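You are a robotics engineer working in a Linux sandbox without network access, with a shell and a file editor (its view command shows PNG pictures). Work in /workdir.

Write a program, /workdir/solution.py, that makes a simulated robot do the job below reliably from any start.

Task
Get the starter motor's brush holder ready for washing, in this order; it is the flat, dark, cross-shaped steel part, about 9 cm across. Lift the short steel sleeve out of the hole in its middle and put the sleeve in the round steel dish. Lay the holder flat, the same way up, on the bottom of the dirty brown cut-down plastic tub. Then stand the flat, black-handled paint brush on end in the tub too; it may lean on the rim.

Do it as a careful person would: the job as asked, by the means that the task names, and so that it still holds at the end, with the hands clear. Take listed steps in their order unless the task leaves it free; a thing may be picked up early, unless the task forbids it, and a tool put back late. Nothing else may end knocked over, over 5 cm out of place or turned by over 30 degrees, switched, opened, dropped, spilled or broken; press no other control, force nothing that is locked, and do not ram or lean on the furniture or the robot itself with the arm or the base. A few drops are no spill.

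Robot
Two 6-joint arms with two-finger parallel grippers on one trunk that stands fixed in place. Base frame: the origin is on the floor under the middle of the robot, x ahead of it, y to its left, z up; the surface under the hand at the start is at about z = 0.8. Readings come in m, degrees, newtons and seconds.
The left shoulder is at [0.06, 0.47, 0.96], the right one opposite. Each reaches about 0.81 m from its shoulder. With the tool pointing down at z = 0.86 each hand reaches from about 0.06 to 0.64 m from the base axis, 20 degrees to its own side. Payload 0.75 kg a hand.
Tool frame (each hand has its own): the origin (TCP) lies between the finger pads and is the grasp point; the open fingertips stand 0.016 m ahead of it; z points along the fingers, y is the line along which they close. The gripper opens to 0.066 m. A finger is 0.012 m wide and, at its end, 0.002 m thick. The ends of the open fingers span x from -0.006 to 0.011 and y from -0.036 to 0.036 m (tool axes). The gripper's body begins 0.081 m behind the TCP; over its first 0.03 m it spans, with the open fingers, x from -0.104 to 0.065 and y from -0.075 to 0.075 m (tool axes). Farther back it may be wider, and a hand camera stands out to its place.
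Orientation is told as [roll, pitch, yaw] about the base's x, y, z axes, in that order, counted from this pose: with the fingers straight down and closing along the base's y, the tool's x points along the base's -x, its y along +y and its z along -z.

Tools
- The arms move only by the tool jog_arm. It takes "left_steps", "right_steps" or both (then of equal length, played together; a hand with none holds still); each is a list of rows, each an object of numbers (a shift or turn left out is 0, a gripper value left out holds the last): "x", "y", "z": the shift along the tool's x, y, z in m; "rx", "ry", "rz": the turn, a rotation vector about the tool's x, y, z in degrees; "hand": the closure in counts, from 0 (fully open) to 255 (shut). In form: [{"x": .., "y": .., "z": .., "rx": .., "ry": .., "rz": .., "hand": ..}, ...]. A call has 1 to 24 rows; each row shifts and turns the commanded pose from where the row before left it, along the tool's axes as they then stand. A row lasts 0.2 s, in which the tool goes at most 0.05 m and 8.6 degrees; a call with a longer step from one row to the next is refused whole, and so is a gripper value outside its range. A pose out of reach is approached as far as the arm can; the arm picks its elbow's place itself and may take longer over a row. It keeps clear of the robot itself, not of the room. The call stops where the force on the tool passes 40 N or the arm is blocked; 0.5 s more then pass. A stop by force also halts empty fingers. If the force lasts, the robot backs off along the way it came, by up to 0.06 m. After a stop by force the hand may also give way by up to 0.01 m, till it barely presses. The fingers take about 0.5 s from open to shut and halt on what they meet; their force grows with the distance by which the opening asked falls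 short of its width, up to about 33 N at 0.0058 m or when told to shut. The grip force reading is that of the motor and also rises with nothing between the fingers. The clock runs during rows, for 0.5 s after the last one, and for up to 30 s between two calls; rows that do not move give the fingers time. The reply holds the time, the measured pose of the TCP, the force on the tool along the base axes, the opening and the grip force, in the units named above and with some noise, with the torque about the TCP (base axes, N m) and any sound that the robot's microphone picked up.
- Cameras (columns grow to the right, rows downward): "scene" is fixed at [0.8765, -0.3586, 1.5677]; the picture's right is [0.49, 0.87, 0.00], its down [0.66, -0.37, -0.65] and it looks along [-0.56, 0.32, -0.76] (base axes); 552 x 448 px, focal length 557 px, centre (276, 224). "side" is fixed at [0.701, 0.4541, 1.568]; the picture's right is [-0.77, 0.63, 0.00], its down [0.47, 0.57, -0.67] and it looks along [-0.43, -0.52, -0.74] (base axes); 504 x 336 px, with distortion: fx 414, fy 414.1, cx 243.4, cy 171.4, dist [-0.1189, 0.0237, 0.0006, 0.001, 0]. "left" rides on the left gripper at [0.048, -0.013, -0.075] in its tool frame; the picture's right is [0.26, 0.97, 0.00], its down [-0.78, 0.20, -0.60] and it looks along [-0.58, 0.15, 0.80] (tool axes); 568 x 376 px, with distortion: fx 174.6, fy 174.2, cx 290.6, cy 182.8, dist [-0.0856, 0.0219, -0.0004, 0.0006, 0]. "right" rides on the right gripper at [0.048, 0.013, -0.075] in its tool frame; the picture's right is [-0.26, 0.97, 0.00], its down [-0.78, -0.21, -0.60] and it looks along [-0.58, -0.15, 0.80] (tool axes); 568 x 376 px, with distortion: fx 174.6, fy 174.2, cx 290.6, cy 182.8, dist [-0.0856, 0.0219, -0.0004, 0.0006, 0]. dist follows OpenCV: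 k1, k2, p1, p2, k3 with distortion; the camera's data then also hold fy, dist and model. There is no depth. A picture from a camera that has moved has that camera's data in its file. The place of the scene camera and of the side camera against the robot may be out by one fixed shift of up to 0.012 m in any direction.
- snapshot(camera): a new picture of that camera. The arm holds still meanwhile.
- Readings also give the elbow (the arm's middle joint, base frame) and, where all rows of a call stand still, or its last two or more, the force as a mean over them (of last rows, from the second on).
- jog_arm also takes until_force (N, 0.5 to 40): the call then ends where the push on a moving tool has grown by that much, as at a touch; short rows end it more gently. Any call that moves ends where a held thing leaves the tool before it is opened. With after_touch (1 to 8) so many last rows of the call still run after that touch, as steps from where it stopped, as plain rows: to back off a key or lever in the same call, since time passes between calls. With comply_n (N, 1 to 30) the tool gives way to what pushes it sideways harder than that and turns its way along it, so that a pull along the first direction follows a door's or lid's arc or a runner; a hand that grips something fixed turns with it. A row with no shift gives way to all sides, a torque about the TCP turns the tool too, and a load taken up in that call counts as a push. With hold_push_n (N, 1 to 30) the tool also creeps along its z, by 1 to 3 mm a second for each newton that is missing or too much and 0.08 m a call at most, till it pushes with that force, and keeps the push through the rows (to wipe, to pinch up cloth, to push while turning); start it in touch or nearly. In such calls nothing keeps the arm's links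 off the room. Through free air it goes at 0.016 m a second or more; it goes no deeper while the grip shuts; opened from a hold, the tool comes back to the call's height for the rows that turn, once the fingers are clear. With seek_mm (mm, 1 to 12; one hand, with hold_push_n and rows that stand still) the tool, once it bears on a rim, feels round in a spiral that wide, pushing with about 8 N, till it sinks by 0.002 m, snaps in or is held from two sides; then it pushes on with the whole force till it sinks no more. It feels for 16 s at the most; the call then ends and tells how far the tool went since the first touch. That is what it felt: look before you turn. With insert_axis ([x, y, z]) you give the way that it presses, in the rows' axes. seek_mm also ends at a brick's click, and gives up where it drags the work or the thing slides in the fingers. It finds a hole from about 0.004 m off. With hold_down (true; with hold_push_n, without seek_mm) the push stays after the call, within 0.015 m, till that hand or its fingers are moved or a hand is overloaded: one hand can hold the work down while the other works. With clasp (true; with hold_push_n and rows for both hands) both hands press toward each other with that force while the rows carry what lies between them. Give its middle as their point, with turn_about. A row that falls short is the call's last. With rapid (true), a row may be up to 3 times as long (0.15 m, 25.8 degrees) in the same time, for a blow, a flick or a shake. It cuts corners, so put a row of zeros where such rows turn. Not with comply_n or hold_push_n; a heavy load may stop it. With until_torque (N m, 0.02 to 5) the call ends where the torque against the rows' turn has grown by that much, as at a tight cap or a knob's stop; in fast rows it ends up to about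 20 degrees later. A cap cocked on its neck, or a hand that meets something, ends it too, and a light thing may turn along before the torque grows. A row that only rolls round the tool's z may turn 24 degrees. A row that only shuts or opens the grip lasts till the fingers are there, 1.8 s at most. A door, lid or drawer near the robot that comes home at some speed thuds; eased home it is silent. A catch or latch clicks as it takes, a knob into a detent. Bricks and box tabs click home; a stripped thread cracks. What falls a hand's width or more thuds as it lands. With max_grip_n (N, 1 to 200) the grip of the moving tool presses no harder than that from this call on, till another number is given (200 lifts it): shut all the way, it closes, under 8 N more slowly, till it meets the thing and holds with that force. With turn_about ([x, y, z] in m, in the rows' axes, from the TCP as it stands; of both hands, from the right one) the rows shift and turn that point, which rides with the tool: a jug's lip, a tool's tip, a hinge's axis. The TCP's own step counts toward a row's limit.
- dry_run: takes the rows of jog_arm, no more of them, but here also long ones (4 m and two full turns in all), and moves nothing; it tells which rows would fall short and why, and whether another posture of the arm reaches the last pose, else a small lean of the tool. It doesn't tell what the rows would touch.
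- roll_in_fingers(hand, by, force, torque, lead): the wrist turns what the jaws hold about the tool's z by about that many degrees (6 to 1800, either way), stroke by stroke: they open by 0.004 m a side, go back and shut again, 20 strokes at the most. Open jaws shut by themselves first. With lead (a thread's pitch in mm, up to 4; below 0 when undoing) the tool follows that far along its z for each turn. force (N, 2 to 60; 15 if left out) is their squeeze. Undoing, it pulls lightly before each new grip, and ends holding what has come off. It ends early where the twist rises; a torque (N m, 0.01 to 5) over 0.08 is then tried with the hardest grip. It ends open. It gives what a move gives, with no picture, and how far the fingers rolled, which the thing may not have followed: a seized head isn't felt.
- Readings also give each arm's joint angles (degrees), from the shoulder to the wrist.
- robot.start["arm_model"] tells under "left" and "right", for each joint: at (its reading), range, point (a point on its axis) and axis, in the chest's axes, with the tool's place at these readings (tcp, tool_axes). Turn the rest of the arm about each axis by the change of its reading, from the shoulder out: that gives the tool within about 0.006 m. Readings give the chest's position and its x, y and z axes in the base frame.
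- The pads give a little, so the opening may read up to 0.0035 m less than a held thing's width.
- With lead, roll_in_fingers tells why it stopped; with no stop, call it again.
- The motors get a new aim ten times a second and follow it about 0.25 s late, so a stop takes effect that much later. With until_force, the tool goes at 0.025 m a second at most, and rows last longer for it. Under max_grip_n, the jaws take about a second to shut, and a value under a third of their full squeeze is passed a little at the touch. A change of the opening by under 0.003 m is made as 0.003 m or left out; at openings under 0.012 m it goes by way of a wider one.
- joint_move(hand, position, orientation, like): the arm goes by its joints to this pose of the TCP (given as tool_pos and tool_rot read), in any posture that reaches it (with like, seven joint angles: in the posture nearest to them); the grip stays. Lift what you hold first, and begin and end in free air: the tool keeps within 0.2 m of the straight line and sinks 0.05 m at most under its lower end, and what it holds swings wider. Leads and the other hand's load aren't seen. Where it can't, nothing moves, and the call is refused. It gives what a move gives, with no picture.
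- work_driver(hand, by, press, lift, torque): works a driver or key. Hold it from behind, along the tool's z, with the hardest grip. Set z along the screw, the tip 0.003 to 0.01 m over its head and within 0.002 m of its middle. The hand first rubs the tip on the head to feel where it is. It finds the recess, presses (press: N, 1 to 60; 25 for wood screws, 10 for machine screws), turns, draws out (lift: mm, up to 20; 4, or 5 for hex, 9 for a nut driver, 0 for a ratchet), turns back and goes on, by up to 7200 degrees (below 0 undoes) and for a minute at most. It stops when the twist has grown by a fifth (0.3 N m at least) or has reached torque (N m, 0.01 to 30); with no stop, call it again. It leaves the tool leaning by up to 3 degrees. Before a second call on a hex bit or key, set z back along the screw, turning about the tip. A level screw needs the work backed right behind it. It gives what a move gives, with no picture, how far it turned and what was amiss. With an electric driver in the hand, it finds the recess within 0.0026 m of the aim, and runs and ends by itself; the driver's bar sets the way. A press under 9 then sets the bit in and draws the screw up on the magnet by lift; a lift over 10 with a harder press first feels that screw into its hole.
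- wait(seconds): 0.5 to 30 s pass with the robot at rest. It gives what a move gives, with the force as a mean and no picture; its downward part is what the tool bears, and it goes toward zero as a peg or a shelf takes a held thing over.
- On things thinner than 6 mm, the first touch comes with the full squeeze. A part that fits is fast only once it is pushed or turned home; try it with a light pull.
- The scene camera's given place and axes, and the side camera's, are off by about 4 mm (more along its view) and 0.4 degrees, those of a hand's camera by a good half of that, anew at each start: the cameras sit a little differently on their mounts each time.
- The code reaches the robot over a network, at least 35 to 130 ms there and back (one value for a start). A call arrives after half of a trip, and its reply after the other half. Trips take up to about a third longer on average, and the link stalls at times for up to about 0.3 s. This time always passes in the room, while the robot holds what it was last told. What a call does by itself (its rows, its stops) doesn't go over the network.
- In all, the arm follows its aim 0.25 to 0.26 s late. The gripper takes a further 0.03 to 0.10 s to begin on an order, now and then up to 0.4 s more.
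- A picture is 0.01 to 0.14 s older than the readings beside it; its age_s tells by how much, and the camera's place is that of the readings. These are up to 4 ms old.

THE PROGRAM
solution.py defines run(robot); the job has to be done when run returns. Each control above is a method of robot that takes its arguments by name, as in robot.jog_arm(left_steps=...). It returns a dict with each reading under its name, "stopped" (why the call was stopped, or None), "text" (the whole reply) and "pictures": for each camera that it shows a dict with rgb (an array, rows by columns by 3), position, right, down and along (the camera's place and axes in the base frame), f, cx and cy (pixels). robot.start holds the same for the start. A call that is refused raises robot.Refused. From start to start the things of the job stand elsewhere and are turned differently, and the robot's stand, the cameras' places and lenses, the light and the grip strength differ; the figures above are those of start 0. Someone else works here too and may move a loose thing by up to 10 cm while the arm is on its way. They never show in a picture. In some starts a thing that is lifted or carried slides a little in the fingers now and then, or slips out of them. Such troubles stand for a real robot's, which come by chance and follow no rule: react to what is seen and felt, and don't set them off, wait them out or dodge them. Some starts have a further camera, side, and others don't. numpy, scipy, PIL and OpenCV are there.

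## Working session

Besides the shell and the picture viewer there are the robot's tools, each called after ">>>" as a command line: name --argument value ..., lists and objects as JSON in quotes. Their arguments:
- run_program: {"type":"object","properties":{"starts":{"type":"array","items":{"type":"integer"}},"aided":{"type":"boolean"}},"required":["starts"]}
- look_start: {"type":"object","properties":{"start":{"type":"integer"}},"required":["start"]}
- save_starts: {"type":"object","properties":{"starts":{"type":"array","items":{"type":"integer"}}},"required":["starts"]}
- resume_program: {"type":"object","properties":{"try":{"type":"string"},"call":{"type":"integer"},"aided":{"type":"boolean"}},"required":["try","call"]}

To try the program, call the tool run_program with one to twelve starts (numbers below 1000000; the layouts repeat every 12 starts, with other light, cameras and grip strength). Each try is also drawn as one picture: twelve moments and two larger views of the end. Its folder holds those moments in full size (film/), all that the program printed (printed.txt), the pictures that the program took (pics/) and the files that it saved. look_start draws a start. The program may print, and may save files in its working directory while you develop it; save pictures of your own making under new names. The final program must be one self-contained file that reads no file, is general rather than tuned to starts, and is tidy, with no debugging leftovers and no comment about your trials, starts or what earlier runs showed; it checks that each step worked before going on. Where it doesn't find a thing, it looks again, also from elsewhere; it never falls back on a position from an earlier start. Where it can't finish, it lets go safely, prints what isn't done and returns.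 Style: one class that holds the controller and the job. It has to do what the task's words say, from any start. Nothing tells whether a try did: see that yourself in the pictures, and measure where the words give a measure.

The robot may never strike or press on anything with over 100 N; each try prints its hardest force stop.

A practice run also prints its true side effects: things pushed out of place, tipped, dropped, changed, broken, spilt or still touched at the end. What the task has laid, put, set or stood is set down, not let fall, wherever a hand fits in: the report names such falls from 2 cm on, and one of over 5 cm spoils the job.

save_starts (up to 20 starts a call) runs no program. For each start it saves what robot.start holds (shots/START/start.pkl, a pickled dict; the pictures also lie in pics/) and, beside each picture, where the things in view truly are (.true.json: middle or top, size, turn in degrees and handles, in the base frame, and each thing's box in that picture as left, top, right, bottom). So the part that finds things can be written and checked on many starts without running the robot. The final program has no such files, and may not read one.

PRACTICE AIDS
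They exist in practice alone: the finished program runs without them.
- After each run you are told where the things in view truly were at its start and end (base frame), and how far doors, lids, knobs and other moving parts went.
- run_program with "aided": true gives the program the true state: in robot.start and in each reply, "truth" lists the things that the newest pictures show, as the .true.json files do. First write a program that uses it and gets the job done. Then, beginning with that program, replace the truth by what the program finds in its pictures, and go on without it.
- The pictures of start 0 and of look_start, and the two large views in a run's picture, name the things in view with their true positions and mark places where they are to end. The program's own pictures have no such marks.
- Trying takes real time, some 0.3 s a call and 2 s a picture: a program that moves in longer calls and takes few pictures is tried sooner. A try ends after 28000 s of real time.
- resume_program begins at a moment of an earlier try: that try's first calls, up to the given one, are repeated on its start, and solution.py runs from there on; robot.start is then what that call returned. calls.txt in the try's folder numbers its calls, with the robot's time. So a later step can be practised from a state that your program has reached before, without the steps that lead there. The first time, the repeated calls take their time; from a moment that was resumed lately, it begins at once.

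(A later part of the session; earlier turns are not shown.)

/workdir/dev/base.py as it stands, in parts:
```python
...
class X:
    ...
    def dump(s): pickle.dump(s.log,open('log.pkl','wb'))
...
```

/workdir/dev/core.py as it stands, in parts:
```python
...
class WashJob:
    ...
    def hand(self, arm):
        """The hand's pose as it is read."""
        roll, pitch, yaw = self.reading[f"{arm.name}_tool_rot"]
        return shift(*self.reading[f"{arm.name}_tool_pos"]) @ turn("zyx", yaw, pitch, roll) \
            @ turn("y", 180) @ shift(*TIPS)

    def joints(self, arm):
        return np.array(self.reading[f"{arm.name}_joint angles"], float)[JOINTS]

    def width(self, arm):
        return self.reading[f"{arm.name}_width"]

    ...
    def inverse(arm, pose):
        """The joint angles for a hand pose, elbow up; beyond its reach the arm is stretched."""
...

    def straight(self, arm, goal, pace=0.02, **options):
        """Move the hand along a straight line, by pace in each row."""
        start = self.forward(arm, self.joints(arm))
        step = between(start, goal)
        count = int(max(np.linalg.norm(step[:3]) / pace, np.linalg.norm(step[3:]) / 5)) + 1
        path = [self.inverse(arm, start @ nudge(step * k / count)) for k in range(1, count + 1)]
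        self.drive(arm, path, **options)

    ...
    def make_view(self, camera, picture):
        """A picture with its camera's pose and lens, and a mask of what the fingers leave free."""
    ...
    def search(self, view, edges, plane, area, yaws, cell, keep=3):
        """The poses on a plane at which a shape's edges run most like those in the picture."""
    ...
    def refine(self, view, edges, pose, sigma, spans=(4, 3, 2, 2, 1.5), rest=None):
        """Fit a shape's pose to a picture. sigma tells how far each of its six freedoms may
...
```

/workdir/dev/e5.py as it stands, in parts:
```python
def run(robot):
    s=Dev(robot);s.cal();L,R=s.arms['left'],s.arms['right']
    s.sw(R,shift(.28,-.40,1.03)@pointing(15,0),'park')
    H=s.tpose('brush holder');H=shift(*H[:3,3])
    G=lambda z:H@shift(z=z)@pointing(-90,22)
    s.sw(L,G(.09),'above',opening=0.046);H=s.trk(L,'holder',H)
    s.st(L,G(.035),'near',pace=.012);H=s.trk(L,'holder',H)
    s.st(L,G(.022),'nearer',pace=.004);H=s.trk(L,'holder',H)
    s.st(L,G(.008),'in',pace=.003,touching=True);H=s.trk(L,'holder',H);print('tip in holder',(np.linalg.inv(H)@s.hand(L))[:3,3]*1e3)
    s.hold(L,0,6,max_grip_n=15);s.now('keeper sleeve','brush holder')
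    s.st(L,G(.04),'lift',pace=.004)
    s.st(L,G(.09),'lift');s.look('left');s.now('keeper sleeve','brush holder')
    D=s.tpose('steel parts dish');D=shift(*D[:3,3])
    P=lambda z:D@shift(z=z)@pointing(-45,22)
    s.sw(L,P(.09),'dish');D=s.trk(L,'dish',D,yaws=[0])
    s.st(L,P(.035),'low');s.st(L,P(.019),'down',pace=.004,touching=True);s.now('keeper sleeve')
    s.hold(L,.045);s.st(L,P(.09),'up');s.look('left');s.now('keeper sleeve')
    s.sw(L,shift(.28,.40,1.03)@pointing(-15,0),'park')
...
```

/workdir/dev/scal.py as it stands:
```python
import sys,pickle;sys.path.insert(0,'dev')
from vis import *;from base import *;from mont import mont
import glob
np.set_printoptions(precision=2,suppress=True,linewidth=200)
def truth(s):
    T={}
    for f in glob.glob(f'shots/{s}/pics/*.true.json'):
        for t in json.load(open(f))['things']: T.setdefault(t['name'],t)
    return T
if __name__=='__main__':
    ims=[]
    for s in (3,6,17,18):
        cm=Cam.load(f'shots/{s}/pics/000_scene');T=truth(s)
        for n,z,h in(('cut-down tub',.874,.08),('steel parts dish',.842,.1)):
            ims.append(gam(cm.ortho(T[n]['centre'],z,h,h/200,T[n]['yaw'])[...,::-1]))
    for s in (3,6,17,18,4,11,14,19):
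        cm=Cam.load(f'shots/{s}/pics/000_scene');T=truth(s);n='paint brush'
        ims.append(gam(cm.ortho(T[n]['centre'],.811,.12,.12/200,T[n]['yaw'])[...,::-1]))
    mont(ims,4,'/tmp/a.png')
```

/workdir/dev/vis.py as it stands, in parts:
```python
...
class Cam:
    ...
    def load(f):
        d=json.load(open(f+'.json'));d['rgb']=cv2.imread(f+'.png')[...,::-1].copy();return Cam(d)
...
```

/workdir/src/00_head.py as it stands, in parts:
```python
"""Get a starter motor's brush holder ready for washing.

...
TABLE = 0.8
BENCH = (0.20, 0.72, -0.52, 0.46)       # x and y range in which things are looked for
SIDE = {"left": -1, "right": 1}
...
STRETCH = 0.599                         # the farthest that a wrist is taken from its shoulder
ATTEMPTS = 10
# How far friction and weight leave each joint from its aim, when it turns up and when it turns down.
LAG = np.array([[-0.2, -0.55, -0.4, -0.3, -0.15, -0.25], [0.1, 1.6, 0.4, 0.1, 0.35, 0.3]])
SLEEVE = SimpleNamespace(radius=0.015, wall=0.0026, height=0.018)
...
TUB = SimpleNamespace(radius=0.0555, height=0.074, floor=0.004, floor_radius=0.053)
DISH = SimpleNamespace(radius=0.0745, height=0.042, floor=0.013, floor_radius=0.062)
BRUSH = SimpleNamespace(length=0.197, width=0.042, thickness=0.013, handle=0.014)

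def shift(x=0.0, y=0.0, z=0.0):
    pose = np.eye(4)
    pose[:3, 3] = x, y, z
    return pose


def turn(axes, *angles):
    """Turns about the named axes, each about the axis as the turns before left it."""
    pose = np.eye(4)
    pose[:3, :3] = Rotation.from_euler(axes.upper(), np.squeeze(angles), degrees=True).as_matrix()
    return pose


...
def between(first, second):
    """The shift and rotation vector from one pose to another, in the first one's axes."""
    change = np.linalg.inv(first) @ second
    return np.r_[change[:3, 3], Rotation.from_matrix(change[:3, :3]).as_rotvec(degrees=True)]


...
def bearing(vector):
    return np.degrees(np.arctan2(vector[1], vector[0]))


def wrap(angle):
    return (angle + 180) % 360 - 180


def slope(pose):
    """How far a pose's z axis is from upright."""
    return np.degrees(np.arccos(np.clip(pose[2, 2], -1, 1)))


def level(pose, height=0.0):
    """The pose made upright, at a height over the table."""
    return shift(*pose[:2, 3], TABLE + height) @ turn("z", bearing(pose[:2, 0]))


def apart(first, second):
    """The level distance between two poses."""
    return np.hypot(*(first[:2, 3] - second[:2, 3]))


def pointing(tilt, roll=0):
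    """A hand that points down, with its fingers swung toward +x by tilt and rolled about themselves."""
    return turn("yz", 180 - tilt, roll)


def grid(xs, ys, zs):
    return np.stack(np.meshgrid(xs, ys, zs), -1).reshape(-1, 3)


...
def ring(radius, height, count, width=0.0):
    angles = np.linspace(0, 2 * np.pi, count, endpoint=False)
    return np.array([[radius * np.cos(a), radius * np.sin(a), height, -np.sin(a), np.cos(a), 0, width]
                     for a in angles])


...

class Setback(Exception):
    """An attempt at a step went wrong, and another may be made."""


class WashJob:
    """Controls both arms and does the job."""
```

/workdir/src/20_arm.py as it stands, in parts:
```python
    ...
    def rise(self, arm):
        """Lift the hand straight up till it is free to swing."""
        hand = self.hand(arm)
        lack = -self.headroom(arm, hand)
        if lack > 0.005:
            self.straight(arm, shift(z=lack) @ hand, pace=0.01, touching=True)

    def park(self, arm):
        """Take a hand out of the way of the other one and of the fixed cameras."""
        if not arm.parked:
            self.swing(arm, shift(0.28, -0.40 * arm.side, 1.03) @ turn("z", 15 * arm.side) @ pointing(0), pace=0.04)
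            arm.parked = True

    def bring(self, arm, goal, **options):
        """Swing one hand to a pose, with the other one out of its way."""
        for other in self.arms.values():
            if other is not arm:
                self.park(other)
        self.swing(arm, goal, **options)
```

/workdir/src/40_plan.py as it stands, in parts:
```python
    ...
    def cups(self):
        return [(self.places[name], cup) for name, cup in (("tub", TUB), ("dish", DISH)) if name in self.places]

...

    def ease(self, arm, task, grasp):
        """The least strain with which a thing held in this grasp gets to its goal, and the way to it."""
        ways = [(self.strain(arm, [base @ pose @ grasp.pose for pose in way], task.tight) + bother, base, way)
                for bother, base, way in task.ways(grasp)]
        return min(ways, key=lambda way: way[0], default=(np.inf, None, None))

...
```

```bash
cd /workdir && python3 - <<'E'
p='src/40_plan.py';s=open(p).read()
s=s[:s.index("    def ease(self")]
s+='''    def best_way(self, arm, step, grasp):
        """The easiest way to put a thing in its place from this grasp, and its strain."""
        goal = level(self.places[step.goal])
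        ways = [(self.strain(arm, [goal @ pose @ grasp.pose for pose in way], tight=True) + bother, way)
                for bother, way in step.ways(grasp)]
        return min(ways, key=lambda way: way[0], default=(np.inf, None))

    def choose(self, step):
        """The arm, the side of the thing and the grasp that suit both pick and place, or else the pick."""
        options = []
        for arm in self.arms.values():
            for grasp in step.grasps():
                onward = min(self.best_way(arm, step, grasp)[0], DETOUR)
                for side in grasp.sides:
                    base = level(self.places[step.name]) @ turn("z", side)
                    strain = self.strain(arm, [base @ pose for pose in grasp.stages + [grasp.pose]])
                    options.append((strain + grasp.bother + onward + DETOUR * (strain > BEARABLE), arm, side, grasp))
        cost, arm, side, grasp = min(options, key=lambda option: option[0])
        if cost > 3 * DETOUR:
            raise Setback(f"neither hand can get at the {step.name}")
        return arm, side, grasp

    def free_spots(self, name):
        """Places on the bench with room around them, from the one that both arms reach best."""
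        corners = np.array(self.bench)
        others = [(place, np.abs(OUTLINES[other]).max()) for other, place in self.places.items() if other != name]
        spots = [shift(*(share * first + (1 - share) * second), TABLE) for first in corners for second in corners
                 for share in (0.1, 0.3, 0.5)]

        def cost(spot):
            room = min([apart(spot, place) - size for place, size in others]) - np.abs(OUTLINES[name]).max()
            return max(np.linalg.norm(spot[:3, 3] - arm.shoulder) for arm in self.arms.values()) \\
                + 10 * max(0.035 - room, 0)

        return sorted(spots, key=cost)
'''
open(p,'w').write(s)
p='src/00_head.py';s=open(p).read()
s=s.replace('''ATTEMPTS = 10
''','''BEARABLE = 1.6                          # the most strain that a plan may have
DETOUR = 4.0                            # the strain that is worth setting a thing down to take it anew
ATTEMPTS = 10
''')
s=s.replace('''class Setback(Exception):''','''# Points that enclose each thing.
OUTLINES = {
    "sleeve": grid((-0.015, 0.015), (-0.015, 0.015), (0, SLEEVE.height)),
    "holder": grid((-0.037, 0, 0.037), (-0.037, 0, 0.037), 0),
    "brush": grid(np.linspace(-0.0985, 0.0985, 6), (-0.021, 0.021), 0.0065),
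    "tub": ring(TUB.radius, TUB.height, 8)[:, :3],
    "dish": ring(DISH.radius, DISH.height, 8)[:, :3],
}


class Setback(Exception):''')
open(p,'w').write(s)
E
cat > src/50_find.py <<'E'

    # ---------------------------------------------------------------- finding things

    def find(self, view, name, plane, reach, yaws, cell, heights=(0,), keep=1):
        """Fits of a shape around a pose, best first; their quality runs from 0 to 2."""
        area = reach if np.ndim(reach) else (-reach, reach, -reach, reach)
        sigma = [0.02, 0.02, 0.004, 0.5, 0.5, 10] if view.hand is None else [0.02, 0.02, 0.008, 3, 3, 10]
        edges, fits = self.shapes[name], []
        for height in heights:
            for score, start in self.search(view, edges, plane @ shift(z=height), area, yaws, cell, keep):
                twists = (0, -4, 4) if name == "brush" else (0,)
                pose, share = max((self.refine(view, edges, start @ turn("z", twist), sigma) for twist in twists),
                                  key=lambda fit: fit[1])
                fits.append(SimpleNamespace(pose=pose, score=score, share=share, quality=score + share))
        return sorted(fits, key=lambda fit: -fit.quality)

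    def survey(self, views, names):
        """Look for things all over the bench in the fixed cameras' pictures."""
        for name in names:
            fits = [fit for view in views
                    for fit in self.find(view, name, shift(z=TABLE), BENCH, YAWS[name], 0.002, keep=4)
                    if all(apart(fit.pose, place) > cup.radius for place, cup in self.cups())]
            best = max(fits, key=lambda fit: fit.quality, default=None)
            if best and best.quality > 1.0:
                self.places[name] = level(best.pose)
                self.bench.append(best.pose[:2, 3])

    def locate(self, *names):
        """Make sure that these things have known places."""
        lost = [name for name in names if name not in self.places]
        if lost:
            for arm in self.arms.values():
                self.park(arm)
            self.survey([self.look(camera) for camera in self.fixed_cameras], lost)
        for name in lost:
            if name not in self.places:
                raise Setback(f"the {name} was not found")

    def track(self, arm, name, shape=None):
        """Measure a thing's pose with a hand's camera; it is a setback if it has gone or moved far."""
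        view, guess, shape = self.look(arm.name), self.places[name], shape or name
        yaws = [0] if len(YAWS[shape]) == 1 else range(-12, 13, 3)
        fits = self.find(view, shape, guess, 0.03, yaws, 0.0012, (-0.006, 0, 0.006))
        if not fits or fits[0].quality < 1.45:
            fits += self.find(view, shape, guess, 0.14, YAWS[shape], 0.0018, keep=3)
        best = max(fits, key=lambda fit: fit.quality, default=None)
        if not best or best.quality < 1.1:
            del self.places[name]
            raise Setback(f"the {name} is not where it was")
        self.places[name] = best.pose
        step = between(guess, best.pose)
        if np.hypot(*step[:2]) > 0.035 or abs(step[5]) > 20:
            raise Setback(f"the {name} has been moved")
E
cat > src/60_job.py <<'E'

    # ---------------------------------------------------------------- handling

    def pick(self, step):
        """Close in on a thing, looking again at each stage, then grip it and lift it."""
        arm, side, grasp = self.choose(step)
        name = step.name
        self.places[name] = level(self.places[name]) @ turn("z", side)
        self.bring(arm, self.places[name] @ grasp.stages[0], opening=grasp.opening)
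        self.track(arm, name, grasp.shape)
        for stage, pace in zip(grasp.stages[1:], (0.012, 0.006)):
            self.straight(arm, self.places[name] @ stage, pace)
            self.track(arm, name, grasp.shape)
        self.straight(arm, self.places[name] @ grasp.pose, 0.003, touching=True)
        self.fingers(arm, 0, rows=8, max_grip_n=15)
        if abs(self.width(arm) - grasp.width) > 0.003:
            self.fingers(arm, min(self.width(arm) + 0.008, grasp.opening))
            raise Setback(f"the fingers missed the {name}")
        self.load = SimpleNamespace(name=name, arm=arm, grasp=grasp, pose=np.linalg.inv(grasp.pose))
        self.straight(arm, self.places[name] @ shift(z=0.03) @ grasp.pose, 0.004, touching=True)
        self.check_load()
        self.rise(arm)

    def check_load(self):
        if self.width(self.load.arm) < self.load.grasp.width - 0.004:
            name, self.load = self.load.name, None
            self.places.pop(name, None)
            raise Setback(f"the {name} slipped out of the fingers")

    def carry(self, pose, pace=None, **options):
        """Take the held thing to a pose: by a swing, or straight at a given pace."""
        arm, goal = self.load.arm, pose @ np.linalg.inv(self.load.pose)
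        if pace:
            self.straight(arm, goal, pace, **options)
        else:
            self.bring(arm, goal)
        self.check_load()

    def release(self, pose, opening):
        load, self.load = self.load, None
        self.places[load.name] = pose
        self.fingers(load.arm, opening, rows=6)

    def set_aside(self):
        """Set the held thing down on a free part of the bench, where either hand can take it."""
        arm, grasp = self.load.arm, self.load.grasp
        spot = self.free_spots(self.load.name)[0]
        spot = min((spot @ turn("z", yaw) for yaw in range(0, 360, 15)),
                   key=lambda pose: self.strain(arm, [pose @ shift(z=z) @ grasp.pose for z in (0, 0.05)]))
        self.carry(spot @ shift(z=0.05))
        self.carry(spot @ shift(z=-0.002), 0.004, touching=True)
        self.release(spot, grasp.opening)
        self.rise(arm)

    # ---------------------------------------------------------------- the sleeve

    def sleeve_grasps(self):
        """Across the sleeve, with the fingers in two of the holder's open channels."""
        return [SimpleNamespace(pose=shift(z=0.008) @ pointing(tilt, roll), sides=range(0, 360, 90), shape="holder",
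                                stages=[shift(z=z) @ pointing(tilt, roll) for z in (0.09, 0.04, 0.024)],
                                opening=0.046, width=0.0297, bother=((tilt - 20) / 25) ** 2 + roll / 600)
                for tilt in (10, 20, 28, 36) for roll in (0, 180)]

    @staticmethod
    def sleeve_ways(grasp):
        return [(0, [turn("z", yaw) @ shift(z=z) for z in (0.063, 0.028, DISH.floor - 0.002)]) for yaw in range(0, 360, 20)]

    def place_sleeve(self, way):
        arm, grasp = self.load.arm, self.load.grasp
        self.carry(self.places["dish"] @ way[0])
        self.track(arm, "dish")
        dish = self.places["dish"]
        self.carry(dish @ way[1], 0.01)
        self.carry(dish @ way[2], 0.004, touching=True)
        self.release(dish @ way[2], grasp.opening)
        self.straight(arm, dish @ way[0] @ grasp.pose, 0.01)
        self.look(arm.name)

    # ---------------------------------------------------------------- the holder

    @staticmethod
    def holder_grasps():
        """Across the channel that lies ahead of the hand, with the finger tips down on the plate."""
        return [SimpleNamespace(pose=shift(0.028, 0, 0.002) @ pointing(tilt, roll), sides=range(0, 360, 90), shape="holder",
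                                stages=[shift(0.028 - back * (roll > 0), 0, z) @ pointing(tilt, roll)
                                        for back, z in ((0.04, 0.095), (0.03, 0.05), (0.005, 0.024))],
                                opening=0.034, width=0.0166, bother=((tilt - 26) / 20) ** 2, tilt=tilt, roll=roll)
                for tilt in (16, 22, 28, 31) for roll in (0, 180)]

    @staticmethod
    def holder_ways(grasp):
        """Down through the tub's mouth with the fingers in its middle; the camera has to be on top."""
        if not grasp.roll:
            return []
        ahead = 0.0011 * (grasp.tilt - 28)
        stages = ((-0.03, 0.092), (-0.008, 0.075), (-0.002, 0.035), (0.005, 0.014), (0.006, -0.002))
        return [(0, [turn("z", yaw) @ shift(x + ahead, 0, TUB.floor + z) for x, z in stages]) for yaw in range(-90, 91, 5)]

    def place_holder(self, way):
        arm, grasp = self.load.arm, self.load.grasp
        self.carry(self.places["tub"] @ way[0])
        self.track(arm, "tub")
        tub = self.places["tub"]
        for pose, pace in zip(way[1:], (0.008, 0.008, 0.005, 0.003)):
            self.carry(tub @ pose, pace, touching=pace < 0.008)
        self.release(tub @ way[-1], 0.024)
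        self.straight(arm, tub @ way[2] @ grasp.pose, 0.005, touching=True)
        self.straight(arm, tub @ way[0] @ grasp.pose, 0.01)
        self.track(arm, "holder")
        self.track(arm, "tub")

    # ---------------------------------------------------------------- the brush

    @staticmethod
    def brush_grasps():
        """Across the handle, close to the head."""
        return [SimpleNamespace(pose=shift(-0.04, 0, 0.006) @ pointing(tilt, roll), sides=[0], shape="brush",
                                stages=[shift(-0.04 + (ahead if roll else -ahead), 0, z) @ pointing(tilt, roll)
                                        for ahead, z in ((0.03, 0.13), (0.02, 0.06), (0, 0.026))],
                                opening=0.04, width=0.0132, bother=((tilt - 22) / 30) ** 2 + 0.3 * (not roll))
                for tilt in (0, 11, 22, 33) for roll in (0, 180)]

    def brush_ways(self, grasp):
        """Bristles down onto the holder's far channel, leaning on the far rim."""
        stand = turn("yzy", 10, 180, 90) @ shift(-BRUSH.length / 2, 0, -BRUSH.thickness / 2)
        stages = ((-0.02, 0.1), (0.005, 0.09), (0.02, 0.042), (0.033, 0.03), (0.033, 0.012))
        holder = bearing(self.places["holder"][:2, 0])
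        return [(0.004 * skew ** 2, [turn("z", holder + side + skew) @ shift(x, 0, z) @ stand for x, z in stages])
                for side in range(0, 360, 90) for skew in (-20, -10, 0, 10, 20)]

    def place_brush(self, way):
        arm, grasp = self.load.arm, self.load.grasp
        tub = level(self.places["tub"])
        self.carry(tub @ way[0])
        for pose, pace in zip(way[1:], (0.01, 0.01, 0.005, 0.003)):
            self.carry(tub @ pose, pace, touching=pace < 0.008)
        self.release(tub @ way[-1], grasp.opening)
        self.straight(arm, self.hand(arm) @ shift(z=-0.05), 0.01)
        self.straight(arm, shift(*(-0.13 * (tub @ way[0])[:3, 2] * [-1, -1, 0])) @ tub @ way[2] @ grasp.pose)
        self.look(arm.name)

    # ---------------------------------------------------------------- the job

    def attempt(self, step):
        """One try at a step, from whatever state the tries before it have left."""
        if self.load:
            self.check_load()
        for arm in self.arms.values():
            self.rise(arm)
        self.locate(step.goal)
        if not self.load:
            self.locate(step.name)
            self.pick(step)
        strain, way = self.best_way(self.load.arm, step, self.load.grasp)
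        if strain > DETOUR:
            self.set_aside()
            raise Setback(f"the {step.name} has to be taken in another grasp")
        step.place(way)

    def work(self):
        start = self.robot.start["pictures"]
        for arm in self.arms.values():
            self.calibrate(arm, [start[arm.name]])
        self.survey([self.make_view(camera, start[camera]) for camera in self.fixed_cameras],
                    ("dish", "tub", "holder", "brush"))
        self.places["sleeve"] = self.places["holder"]
        steps = [SimpleNamespace(name="sleeve", goal="dish", grasps=self.sleeve_grasps, ways=self.sleeve_ways, place=self.place_sleeve),
                 SimpleNamespace(name="holder", goal="tub", grasps=self.holder_grasps, ways=self.holder_ways, place=self.place_holder),
                 SimpleNamespace(name="brush", goal="tub", grasps=self.brush_grasps, ways=self.brush_ways, place=self.place_brush)]
        while steps:
            for _ in range(ATTEMPTS):
                try:
                    self.attempt(steps[0])
                    break
                except Setback as setback:
                    print(f"Trying again: {setback}.")
            else:
                break
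            steps.pop(0)
        for arm in self.arms.values():
            self.rise(arm)
            self.park(arm)
        for step in steps:
            print(f"Not done: the {step.name} is not in the {step.goal}.")


def run(robot):
    WashJob(robot).work()
E
python3 - <<'E'
p='/workdir/src/00_head.py';s=open(p).read()
s=s.replace('''

def shift(''','''YAWS = {"sleeve": [0], "holder": range(-45, 45, 5), "tub": [0], "dish": [0], "brush": range(0, 360, 3)}


def shift(''',1)
open(p,'w').write(s)
E
cat > dev/dbg.py <<'E'


np.set_printoptions(precision=1,suppress=True,linewidth=200)
import time as _time,pickle as _pickle
NM={'holder':'brush holder','tub':'cut-down tub','dish':'steel parts dish','brush':'paint brush','sleeve':'keeper sleeve'}
def fmt(p): return f"{(p[:3,3]*1e3).round(1)} yaw {bearing(p[:2,0]):.1f} slope {slope(p):.1f}"
def log(*a):
    with open('log.txt','a') as f: print(*a,file=f)
class Spy:
    def __init__(s,r): s.r=r;s.start=r.start;s.Refused=r.Refused;s.n=0;s.TR={};s.t=0;s.see(r.start)
    def see(s,rep):
        s.t=rep.get('time',s.t)
        for t in rep.get('truth',[]):
            k={v:k for k,v in NM.items()}.get(t['name'])
            if not k: continue
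            o=s.TR.get(k)
            if o is None or np.abs(np.subtract(o['centre'],t['centre'])).max()>.0015 or abs(o['tilt']-t['tilt'])>1 or abs(wrap(o['yaw']-t['yaw']))>3:
                s.TR[k]=t;log(f"         TRUE {k} {t['centre']} yaw {t['yaw']} tilt {t['tilt']} z {t.get('foot_top_z')}")
    def __getattr__(s,n):
        def call(**k):
            rep=getattr(s.r,n)(**k);s.n+=1;s.see(rep);return rep
        return call
class Dev(WashJob):
    VIEWS=[]
    def rep(s,arm,goal,tag):
        h=s.hand(arm);r=s.reading
        log(f"{s.robot.n:3d} {tag:8s} {arm.name[0]} t{r['time']:.0f} at {(h[:3,3]*1e3).round(0)} err {(h[:3,3]-goal[:3,3])*1e3} {between(goal,h)[3:]} q {s.joints(arm).round(0)} F {r[arm.name+'_contact_force']} w {s.width(arm)} {r['stopped'] or ''}")
    def straight(s,arm,goal,*a,**k):
        try: super().straight(arm,goal,*a,**k)
        finally: s.rep(arm,goal,'straight')
    def swing(s,arm,goal,*a,**k):
        try: super().swing(arm,goal,*a,**k)
        finally: s.rep(arm,goal,'swing')
    def fingers(s,arm,opening,*a,**k):
        h=s.hand(arm)
        try: super().fingers(arm,opening,*a,**k)
        finally: s.rep(arm,h,f'grip {opening:.3f}')
    def look(s,camera):
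        v=super().look(camera);log(f"{s.robot.n:3d} look {camera}");v.call=s.robot.n;v.camera=camera
        s.VIEWS.append({k:x for k,x in vars(v).items() if k not in('image','free')}|dict(width=s.width(s.arms[camera]) if camera in SIDE else None,places=dict(s.places),load=s.load and (s.load.name,s.load.arm.name,s.load.pose),truth=dict(s.robot.TR)))
        _pickle.dump(s.VIEWS,open('views.pkl','wb'));return v
    def find(s,view,name,plane,reach,*a,**k):
        t=_time.time();F=super().find(view,name,plane,reach,*a,**k)
        log(f"      find {name} r{reach if not np.ndim(reach) else 'all'} "+(f"{F[0].score:.2f}/{F[0].share:.2f} {fmt(F[0].pose)} next {[round(f.quality,2) for f in F[1:] if apart(f.pose,F[0].pose)>.01][:2]}" if F else 'none')+f" {_time.time()-t:.1f}s");return F
    def choose(s,step):
        t=_time.time();arm,side,g=super().choose(step);b=level(s.places[step.name])@turn('z',side)
        log(f"PLAN {step.name} {arm.name} side {side} tilt {180-slope(g.pose):.0f} x {g.pose[:3,0]} pick {s.strain(arm,[b@p for p in g.stages+[g.pose]]):.2f} place {s.best_way(arm,step,g)[0]:.2f} {_time.time()-t:.1f}s");return arm,side,g
    def attempt(s,step):
        log('ATTEMPT',step.name)
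        try: super().attempt(step)
        except Setback as e: log('SETBACK',e);raise
    def calibrate(s,arm,p):
        sh=super().calibrate(arm,p);log('cal',arm.name,round(sh,2),between(arm.given_mount,arm.mount)*[1e3,1e3,1e3,1,1,1]);return sh
def run(robot):
    s=Dev(Spy(robot));s.work();s.look('scene')
E
cat > dev/build.sh <<'E'
#!/bin/bash
# build.sh [dev [experiment file]]
cd /workdir; cat src/*.py > dev/core.py; if [ -n "$1" ]; then cat dev/core.py dev/dbg.py $2 > solution.py; else cp dev/core.py solution.py; fi
E
dev/build.sh dev; cat > dev/t_plan.py <<'E'
import sys,pickle,time;sys.path.insert(0,'dev')
from core import *
from scal import truth
np.set_printoptions(precision=1,suppress=True,linewidth=200)
NM={'holder':'brush holder','tub':'cut-down tub','dish':'steel parts dish','brush':'paint brush','sleeve':'keeper sleeve'}
for s in map(int,sys.argv[1:]):
    st=pickle.load(open(f'shots/{s}/start.pkl','rb'));j=WashJob(SimpleNamespace(start=st));T=truth(s)
    for k,n in NM.items(): j.places[k]=shift(*T[n]['centre'][:2],TABLE)@turn('z',T[n]['yaw'] if k=='brush' else 0)
    o=[]
    for n,goal in(('sleeve','dish'),('holder','tub'),('brush','tub')):
        step=SimpleNamespace(name=n,goal=goal,grasps=getattr(j,n+'_grasps'),ways=getattr(j,n+'_ways'))
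        t=time.time();arm,side,g=j.choose(step);b=level(j.places[n])@turn('z',side);c,way=j.best_way(arm,step,g)
        q=j.inverse(arm,b@g.pose);q2=j.inverse(arm,j.places[goal]@way[-1]@g.pose) if way else None
        print(f"{s:2d} {n:6s} {arm.name:5s} side {side:3d} tilt {180-slope(g.pose):2.0f} flip {int(g.pose[0,0]>0)} pick {j.strain(arm,[b@p for p in g.stages+[g.pose]]):.2f} place {c:.2f} {time.time()-t:.1f}s",q[2:].round(),q2[2:].round() if way else None)
        if n=='holder' and way: j.places['holder']=j.places['tub']@way[-1]
E
python3 dev/t_plan.py 0 1 2 3 4 5 6 7 8 9 10 11
```

```text
 0 sleeve left  side 270 tilt 28 flip 0 pick 0.07 place 0.00 0.1s [ 61.  23.  49. -52.] [111. -39.  34.  78.]
 0 holder right side   0 tilt 31 flip 1 pick 0.00 place 0.88 0.2s [ 81. -37.  46. -99.] [  42.   -9.   47. -162.]
 0 brush  right side   0 tilt 22 flip 1 pick 0.00 place 0.02 0.1s [ 127.  -34.   27. -108.] [ 61. -35.  22.  40.]
 1 sleeve left  side 270 tilt 36 flip 0 pick 0.57 place 0.00 0.1s [ 52.  30.  46. -54.] [102. -51.  35.  89.]
 1 holder right side   0 tilt 28 flip 1 pick 0.00 place 0.02 0.2s [  92.  -35.   41. -102.] [  64.  -15.   41. -149.]
 1 brush  right side   0 tilt 22 flip 1 pick 0.10 place 0.01 0.1s [57. 17. 86. 47.] [ 79. -60.  23.  71.]
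 2 sleeve right side   0 tilt 28 flip 0 pick 0.00 place 0.01 0.1s [103. -38.  42.  89.] [65. -4. 40.  8.]
 2 holder right side   0 tilt 28 flip 1 pick 0.00 place 0.00 0.2s [100. -38.  40. -93.] [  71.  -18.   39. -144.]
 2 brush  right side   0 tilt 22 flip 1 pick 0.00 place 0.00 0.1s [107.  13.  67.  27.] [ 84. -66.  25.  79.]
 3 sleeve left  side 270 tilt 20 flip 0 pick 0.03 place 0.00 0.1s [ 64.  14.  53. -41.] [107. -22.  37.  56.]
 3 holder right side   0 tilt 28 flip 1 pick 0.00 place 0.10 0.2s [ 87. -35.  47. -96.] [  57.  -15.   45. -149.]
 3 brush  right side   0 tilt 22 flip 1 pick 0.00 place 0.00 0.1s [98.  4. 74.  8.] [ 73. -56.  25.  67.]
 4 sleeve left  side 270 tilt 20 flip 0 pick 0.01 place 0.00 0.1s [ 68.  16.  53. -50.] [122. -26.  32.  62.]
 4 holder left  side   0 tilt 31 flip 1 pick 0.02 place 1.44 0.2s [  65.  -34.   54. -102.] [ 36.   9.  50. 162.]
 4 brush  right side   0 tilt 22 flip 1 pick 0.00 place 0.38 0.1s [ 81. -26.  56. -93.] [ 44. -22.  28.  26.]
 5 sleeve left  side 270 tilt 28 flip 0 pick 0.19 place 0.00 0.1s [ 56.  19.  49. -42.] [108. -39.  41.  89.]
 5 holder right side   0 tilt 28 flip 1 pick 0.00 place 0.00 0.2s [100. -38.  40. -93.] [  71.  -18.   39. -144.]
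 5 brush  right side   0 tilt 22 flip 1 pick 0.00 place 0.00 0.1s [126.  36.  34.  90.] [ 84. -66.  25.  79.]
 6 sleeve left  side 270 tilt 20 flip 0 pick 0.03 place 0.00 0.1s [ 64.  14.  53. -41.] [113. -26.  40.  76.]
 6 holder right side   0 tilt 28 flip 1 pick 0.00 place 0.10 0.2s [ 87. -35.  47. -96.] [  57.  -15.   45. -149.]
 6 brush  right side   0 tilt 11 flip 0 pick 0.00 place 0.00 0.1s [134.  -1.  28.   2.] [  83. -103.   25.  -66.]
 7 sleeve left  side 270 tilt 28 flip 0 pick 0.19 place 0.00 0.1s [ 56.  19.  49. -42.] [101. -37.  41.  82.]
 7 holder right side   0 tilt 28 flip 1 pick 0.00 place 0.00 0.2s [100. -38.  40. -93.] [  71.  -18.   39. -144.]
 7 brush  right side   0 tilt 22 flip 1 pick 0.00 place 0.00 0.1s [100. -19.  66. -42.] [ 84. -66.  25.  79.]
 8 sleeve left  side 270 tilt 28 flip 0 pick 0.05 place 0.00 0.1s [ 62.  26.  52. -60.] [ 95. -29.  34.  57.]
 8 holder right side   0 tilt 31 flip 1 pick 0.23 place 1.57 0.2s [  53.  -31.   57. -110.] [  35.   -6.   50. -168.]
 8 brush  right side   0 tilt 22 flip 1 pick 0.40 place 0.05 0.1s [47.  6. 97. 16.] [ 58. -24.  21.  28.]
 9 sleeve left  side 270 tilt 28 flip 0 pick 0.07 place 0.00 0.1s [ 61.  23.  49. -52.] [ 98. -30.  33.  57.]
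 9 holder right side   0 tilt 31 flip 1 pick 0.00 place 0.89 0.2s [ 81. -37.  46. -99.] [  42.   -9.   47. -162.]
 9 brush  right side   0 tilt 22 flip 1 pick 0.00 place 0.02 0.1s [114. -31.  46. -75.] [ 61. -35.  22.  40.]
10 sleeve left  side 270 tilt 28 flip 0 pick 0.06 place 0.00 0.1s [ 61.  23.  49. -52.] [107. -36.  34.  72.]
10 holder right side   0 tilt 28 flip 1 pick 0.00 place 0.00 0.1s [  79.  -32.   48. -103.] [ 73.  18.  38. 144.]
10 brush  right side   0 tilt 11 flip 0 pick 0.00 place 0.00 0.1s [124.   1.  32.  -5.] [ 93. 110.  28.  57.]
11 sleeve left  side 270 tilt 20 flip 0 pick 0.01 place 0.00 0.1s [ 68.  16.  53. -50.] [127. -31.  38.  89.]
11 holder left  side   0 tilt 31 flip 1 pick 0.02 place 1.43 0.1s [  65.  -34.   54. -102.] [ 37.   9.  50. 162.]
11 brush  right side   0 tilt 22 flip 1 pick 0.00 place 0.39 0.1s [ 86. -22.  68. -56.] [ 44. -22.  28.  26.]
```

```bash
cd /workdir && cat dev/clear2.py; python3 dev/clear2.py | head -40; grep -n "tub\|rim\|mid\|low\|down" runs/006_start0/printed.txt | sed -n 1,40p | cut -c1-190
```

```text
import sys,pickle;sys.path.insert(0,'dev')
from core import *
np.set_printoptions(precision=1,suppress=True,linewidth=200)
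st=pickle.load(open('shots/0/start.pkl','rb'));j=WashJob(SimpleNamespace(start=st));R=j.arms['right']
print(R.limits.T, R.crank, R.shoulder)
def cloud(w):
    F=[]
    for s in(-1,1):
        c=j.finger_corners(w,s)
        for a,b in zip(c,c[1:]): F.append(np.linspace(a,b,12).reshape(-1,3))
    g=np.linspace
    box=lambda *a:np.stack(np.meshgrid(*a),-1).reshape(-1,3)
    return np.vstack(F),box(g(-.0335,.0205,19),g(-.075,.075,51),[-.092]),box(g(.0385,.0605,7),g(.002,.024,7),g(-.11,-.088,7)),box(g(-.1135,-.0535,15),g(-.023,.023,9),[-.124])
def dist(P):
    r=np.hypot(P[:,0],P[:,1]);dr=np.abs(r-.0555)-.001;dz=P[:,2]-.074
    return np.where(dz>0,np.hypot(dr.clip(0),dz),dr).min()
for flip in(0,180):
  print('flip',flip)
  for t in(10,15,20,25,28,30,35):
    row=[]
    for p in(.01,.015,.02,.025,.03,.035,.04):
        H=shift(p,0,.004+.007)@pointing(0,t)@turn('z',flip)
        w=apply(H,-R.to_tips)+[.668,0,-.16]
        row.append('/'.join('%2d'%min(99,1e3*dist(apply(H,c))) for c in cloud(.021)[:3])+' %3d'%(1e3*np.linalg.norm(w)))
    print('%2d'%t,' | '.join(row))
[[-175. -104.    2. -175. -105. -175.]
 [ 175.   70.  178.  175.  126.  175.]] 11.236285882091986 [ 0.1 -0.5  1. ]
flip 0
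10  0/28/24 684 |  0/28/25 689 |  0/28/25 694 |  0/28/26 699 |  0/28/27 704 |  0/28/29 709 |  0/28/30 714
15  0/28/24 684 |  0/28/25 689 |  0/28/25 694 |  0/28/25 699 |  0/28/26 704 |  0/28/27 709 |  0/28/28 714
20  0/28/24 684 |  0/28/24 689 |  0/28/25 694 |  0/28/25 699 |  0/28/26 704 |  0/28/26 709 |  0/28/27 714
25  0/28/24 684 |  0/28/24 689 |  0/28/25 694 |  0/28/25 699 |  0/28/25 704 |  0/28/25 709 |  0/28/25 714
28  0/28/24 684 |  0/28/24 689 |  0/28/25 694 |  0/28/25 699 |  0/28/25 704 |  0/28/25 709 |  0/28/25 714
30  0/28/24 684 |  0/28/24 689 |  0/28/24 694 |  0/28/25 699 |  0/28/25 704 |  0/28/25 709 |  0/28/25 714
35  0/28/24 684 |  0/28/24 689 |  0/28/25 694 |  0/28/24 699 |  0/28/24 704 |  0/28/25 709 |  0/28/24 713
flip 180
10  0/28/24 677 |  0/28/24 682 |  0/28/25 687 |  0/28/25 692 |  0/28/27 697 |  0/28/29 702 |  0/28/32 707
15  0/28/24 677 |  0/28/24 682 |  0/28/25 687 |  0/28/25 692 |  0/28/27 697 |  0/28/29 702 |  0/28/32 707
20  0/28/24 678 |  0/28/24 682 |  0/28/25 687 |  0/28/25 692 |  0/28/26 697 |  0/28/29 702 |  0/28/31 707
25  0/28/24 678 |  0/28/24 683 |  0/28/25 688 |  0/28/25 693 |  0/28/26 698 |  0/28/28 703 |  0/28/30 707
28  0/28/24 678 |  0/28/24 683 |  0/28/24 688 |  0/28/25 693 |  0/28/26 698 |  0/28/28 703 |  0/28/30 708
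30  0/28/24 678 |  0/28/24 683 |  0/28/24 688 |  0/28/25 693 |  0/28/26 698 |  0/28/27 703 |  0/28/30 708
35  0/28/24 678 |  0/28/24 683 |  0/28/24 688 |  0/28/25 693 |  0/28/25 698 |  0/28/27 703 |  0/28/29 708
22:low        t25 err [-1.1 -0.7 -0.2] [ 0.2 -0.3 -0.3] dq [-0.  -0.1  0.3  0.5 -0.4 -0.2] q3 109 F [-4.2, 4.8, 2.5] w 0.0294 15.9 
23:down       t27 err [ 1.3 -3.6  7.4] [ 0.2 -0.9  0.1] dq [ 0.1 -0.7 -0.4  0.5  0.2 -0.5] q3 109 F [-0.7, -0.2, 11.2] w 0.0294 16.0 
43:    TRUE cut-down tub [0.55, -0.03, 0.837] yaw -90.0 tilt 0 [0.8, 0.874]
46:    TRUE cut-down tub [0.55, -0.03, 0.837] yaw -90.0 tilt 0 [0.8, 0.874]
49:    TRUE cut-down tub [0.55, -0.03, 0.837] yaw -90.0 tilt 0 [0.8, 0.874]
52:    TRUE cut-down tub [0.55, -0.03, 0.837] yaw -90.0 tilt 0 [0.8, 0.874]
55:    TRUE cut-down tub [0.55, -0.03, 0.837] yaw -90.0 tilt 0 [0.8, 0.874]
57:tub        t62 err [-0.8 -0.9 -1.3] [-0.1 -0.2  0.1] dq [-0.  -0.1  0.4 -0.1 -0.2  0.2] q3 51 F [-18.8, -17.1, -2.3] w 0.0162 33.0 
58:   see tub 0.71/0.79 [550.2 -35.2 803.2] yaw 31.9 slope 0.7
60:    TRUE cut-down tub [0.55, -0.03, 0.837] yaw -90.0 tilt 0 [0.8, 0.874]
61:rim        t64 err [-1.3  0.3 -2.1] [-0.  -0.3  0.3] dq [ 0.   0.1  0.2  0.1 -0.1  0.3] q3 39 F [-23.4, -21.5, -3.7] w 0.0162 32.7 
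62:   see tub 0.66/0.83 [552.2 -35.7 803.4] yaw 31.9 slope 0.9
64:    TRUE cut-down tub [0.55, -0.03, 0.837] yaw -90.0 tilt 0 [0.8, 0.874]
65:mid        t66 err [-2.  -0.3 -7.1] [ 0.1 -0.8  0.3] dq [ 0.1  0.7 -0.1  0.1  0.2  0.2] q3 42 F [4.9, 4.8, 3.5] w 0.0162 33.3 
66:   see tub 0.50/0.59 [552.6 -34.5 801.9] yaw 31.9 slope 1.3
68:    TRUE cut-down tub [0.55, -0.03, 0.837] yaw -90.0 tilt 0 [0.8, 0.874]
69:low        t68 err [0.3 1.7 3. ] [-0.   0.1 -0.1] dq [ 0.1  0.2 -0.9 -0.   0.5 -0.2] q3 40 F [-21.8, -19.3, 0.9] w 0.0162 32.8 
70:   see tub 0.43/0.56 [553.9 -33.  801.4] yaw 31.9 slope 3.3
72:    TRUE cut-down tub [0.55, -0.03, 0.837] yaw -90.0 tilt 0 [0.8, 0.874]
73:down       t70 err [0.6 2.3 4.8] [ 0.2  0.5 -0.1] dq [ 0.1 -0.2 -0.5  0.2  0.1 -0.3] q3 40 F [1.7, 3.0, 7.3] w 0.0162 32.6 
74:   see tub 0.47/0.54 [553.6 -35.7 802.5] yaw 31.9 slope 1.5
76:    TRUE cut-down tub [0.55, -0.03, 0.837] yaw -90.0 tilt 0 [0.8, 0.874]
79:    TRUE cut-down tub [0.55, -0.03, 0.837] yaw -90.0 tilt 0 [0.8, 0.874]
84:    TRUE cut-down tub [0.55, -0.03, 0.837] yaw -90.0 tilt 0 [0.8, 0.874]
105:   see tub 0.80/1.00 [552.3 -41.  800.4] yaw 26.9 slope 2.1
107:    TRUE cut-down tub [0.55, -0.03, 0.837] yaw -90.0 tilt 0 [0.8, 0.874]
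110:    TRUE cut-down tub [0.55, -0.03, 0.837] yaw -90.0 tilt 0 [0.8, 0.874]
111:mid        t103 err [ 0.7 -1.8 -0.2] [ 0.5  0.3 -0. ] dq [-0.   0.1 -0.3 -0.2  0.7 -0. ] q3 57 F [2.6, 3.2, 6.3] w 0.0174 0.0 
113:    TRUE cut-down tub [0.55, -0.03, 0.837] yaw -90.0 tilt 0 [0.8, 0.874]
114:down       t106 err [-0.2 -1.1 -2.7] [ 0.1 -0.  -0.3] dq [-0.1 -0.   0.6 -0.7 -0.3  0.4] q3 60 F [3.0, 3.8, 4.4] w 0.0174 0.1 
116:    TRUE cut-down tub [0.55, -0.03, 0.837] yaw -90.0 tilt 0 [0.8, 0.874]
119:    TRUE cut-down tub [0.55, -0.03, 0.837] yaw -90.0 tilt 0 [0.8, 0.874]
123:    TRUE cut-down tub [0.55, -0.03, 0.837] yaw -90.0 tilt 0 [0.8, 0.874]
```

```bash
cd /workdir && sed -i 's/for tilt in (16, 22, 28, 31)/for tilt in (16, 22, 26, 30)/' src/60_job.py && dev/build.sh dev
```

```text
(no output)
```

>>> run_program --starts '[0,4,6]' --aided true

```text
start 0: the program ran to its end; ended at 144 s after 64 calls; force stops 0; side effects: none; picture: runs/009_start0/film.png
truly, at the start (base frame, m): keeper sleeve middle [0.41, -0.05, 0.809], turned -90.0 degrees; dish top [0.421, 0.183, 0.814], turned -64.0 degrees; brush holder middle [0.41, -0.05, 0.806], turned -90.0 degrees; wash tub top [0.55, -0.03, 0.804], turned -90.0 degrees; paint brush middle [0.438, -0.294, 0.806], turned -6.0 degrees; cut-down tub middle [0.55, -0.03, 0.837], turned -90.0 degrees; steel parts dish middle [0.421, 0.183, 0.821], turned -64.0 degrees; scrap of emery cloth middle [0.662, -0.215, 0.806], its own corners [[0.646, -0.172, 0.805], [0.642, -0.257, 0.807], [0.679, -0.258, 0.806], [0.682, -0.174, 0.807]], 94% lying open
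truly, at the end (base frame, m): keeper sleeve middle [0.421, 0.184, 0.823], turned 1.0 degrees; dish top [0.421, 0.183, 0.814], turned -64.0 degrees; brush holder middle [0.558, -0.019, 0.81], turned -44.0 degrees; wash tub top [0.552, -0.021, 0.804], turned -95.0 degrees; paint brush middle [0.572, 0.018, 0.909], turned -169.0 degrees; cut-down tub middle [0.552, -0.021, 0.837], turned -95.0 degrees; steel parts dish middle [0.421, 0.183, 0.821], turned -64.0 degrees
truly, parts that move: centre plate turns from 0 (shut) to 360 (open) degrees: 0 at the start, 0 to 0 on the way, 0 at the end; shift fork turns from 0 (shut) to 22 (open) degrees: -0 at the start, -0 to -0 on the way, -0 at the end; drive pinion slides from 0 (shut) to 15 (open) mm: -0 at the start, -0 to -0 on the way, -0 at the end; spring coil slides from 0 (shut) to 5 (open) mm: 0 at the start, 0 to 0 on the way, 0 at the end

start 4: the program ran to its end; ended at 140 s after 64 calls; force stops 0; side effects: none; picture: runs/009_start4/film.png
truly, at the start (base frame, m): keeper sleeve middle [0.41, 0.0, 0.809], turned -90.0 degrees; dish top [0.383, 0.245, 0.814], turned 50.0 degrees; brush holder middle [0.41, 0.0, 0.806], turned -90.0 degrees; wash tub top [0.55, 0.02, 0.804], turned -90.0 degrees; paint brush middle [0.496, -0.145, 0.806], turned -24.0 degrees; cut-down tub middle [0.55, 0.02, 0.837], turned -90.0 degrees; steel parts dish middle [0.383, 0.245, 0.821], turned 50.0 degrees
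truly, at the end (base frame, m): keeper sleeve middle [0.383, 0.247, 0.823], turned 2.0 degrees; dish top [0.383, 0.245, 0.814], turned 50.0 degrees; brush holder middle [0.555, 0.017, 0.81], turned -138.0 degrees; wash tub top [0.549, 0.022, 0.804], turned -90.0 degrees; paint brush middle [0.588, 0.054, 0.914], turned -142.0 degrees; cut-down tub middle [0.549, 0.022, 0.837], turned -90.0 degrees; steel parts dish middle [0.383, 0.245, 0.821], turned 50.0 degrees
truly, parts that move: centre plate turns from 0 (shut) to 360 (open) degrees: 0 at the start, 0 to 0 on the way, 0 at the end; shift fork turns from 0 (shut) to 22 (open) degrees: -0 at the start, -0 to -0 on the way, -0 at the end; drive pinion slides from 0 (shut) to 15 (open) mm: -0 at the start, -0 to -0 on the way, -0 at the end; tester switch turns from -18 (shut) to 18 (open) degrees: -17.9 at the start, -17.9 to -17.9 on the way, -17.9 at the end; spring coil slides from 0 (shut) to 5 (open) mm: 0 at the start, 0 to 0 on the way, 0 at the end

start 6: the program ran to its end; ended at 135 s after 66 calls; force stops 0; side effects: none; picture: runs/009_start6/film.png
truly, at the start (base frame, m): keeper sleeve middle [0.36, -0.05, 0.809], turned -90.0 degrees; dish top [0.34, 0.155, 0.814], turned 54.0 degrees; brush holder middle [0.36, -0.05, 0.806], turned -90.0 degrees; wash tub top [0.5, -0.03, 0.804], turned -90.0 degrees; paint brush middle [0.361, -0.272, 0.806], turned 32.0 degrees; cut-down tub middle [0.5, -0.03, 0.837], turned -90.0 degrees; steel parts dish middle [0.34, 0.155, 0.821], turned 54.0 degrees; scrap of emery cloth middle [0.612, -0.215, 0.806], its own corners [[0.596, -0.172, 0.805], [0.592, -0.257, 0.807], [0.629, -0.258, 0.806], [0.632, -0.174, 0.807]],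 94% lying open
truly, at the end (base frame, m): keeper sleeve middle [0.339, 0.151, 0.823], turned -2.0 degrees; dish top [0.34, 0.155, 0.814], turned 54.0 degrees; brush holder middle [0.479, -0.033, 0.81], turned -50.0 degrees; wash tub top [0.493, -0.034, 0.804], turned -91.0 degrees; paint brush middle [0.54, -0.03, 0.878], turned 178.0 degrees; cut-down tub middle [0.494, -0.034, 0.837], turned -91.0 degrees; steel parts dish middle [0.34, 0.155, 0.821], turned 54.0 degrees; tester switch middle [0.618, 0.482, 0.824], turned to -17.9 degrees (shut -18.0, open 18.0); carbon brush middle [0.628, -0.308, 0.811], turned -80.0 degrees; scrap of emery cloth middle [0.612, -0.215, 0.806], its own corners [[0.596, -0.172, 0.805], [0.592, -0.257, 0.807], [0.629, -0.258, 0.806], [0.632, -0.174, 0.807]], 94% lying open
truly, parts that move: centre plate turns from 0 (shut) to 360 (open) degrees: 0 at the start, 0 to 0 on the way, 0 at the end; shift fork turns from 0 (shut) to 22 (open) degrees: -0 at the start, -0 to -0 on the way, -0 at the end; drive pinion slides from 0 (shut) to 15 (open) mm: -0 at the start, -0 to -0 on the way, -0 at the end; tester switch turns from -18 (shut) to 18 (open) degrees: -17.9 at the start, -17.9 to -17.9 on the way, -17.9 at the end; spring coil slides from 0 (shut) to 5 (open) mm: 0 at the start, 0 to 0 on the way, 0 at the end
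```

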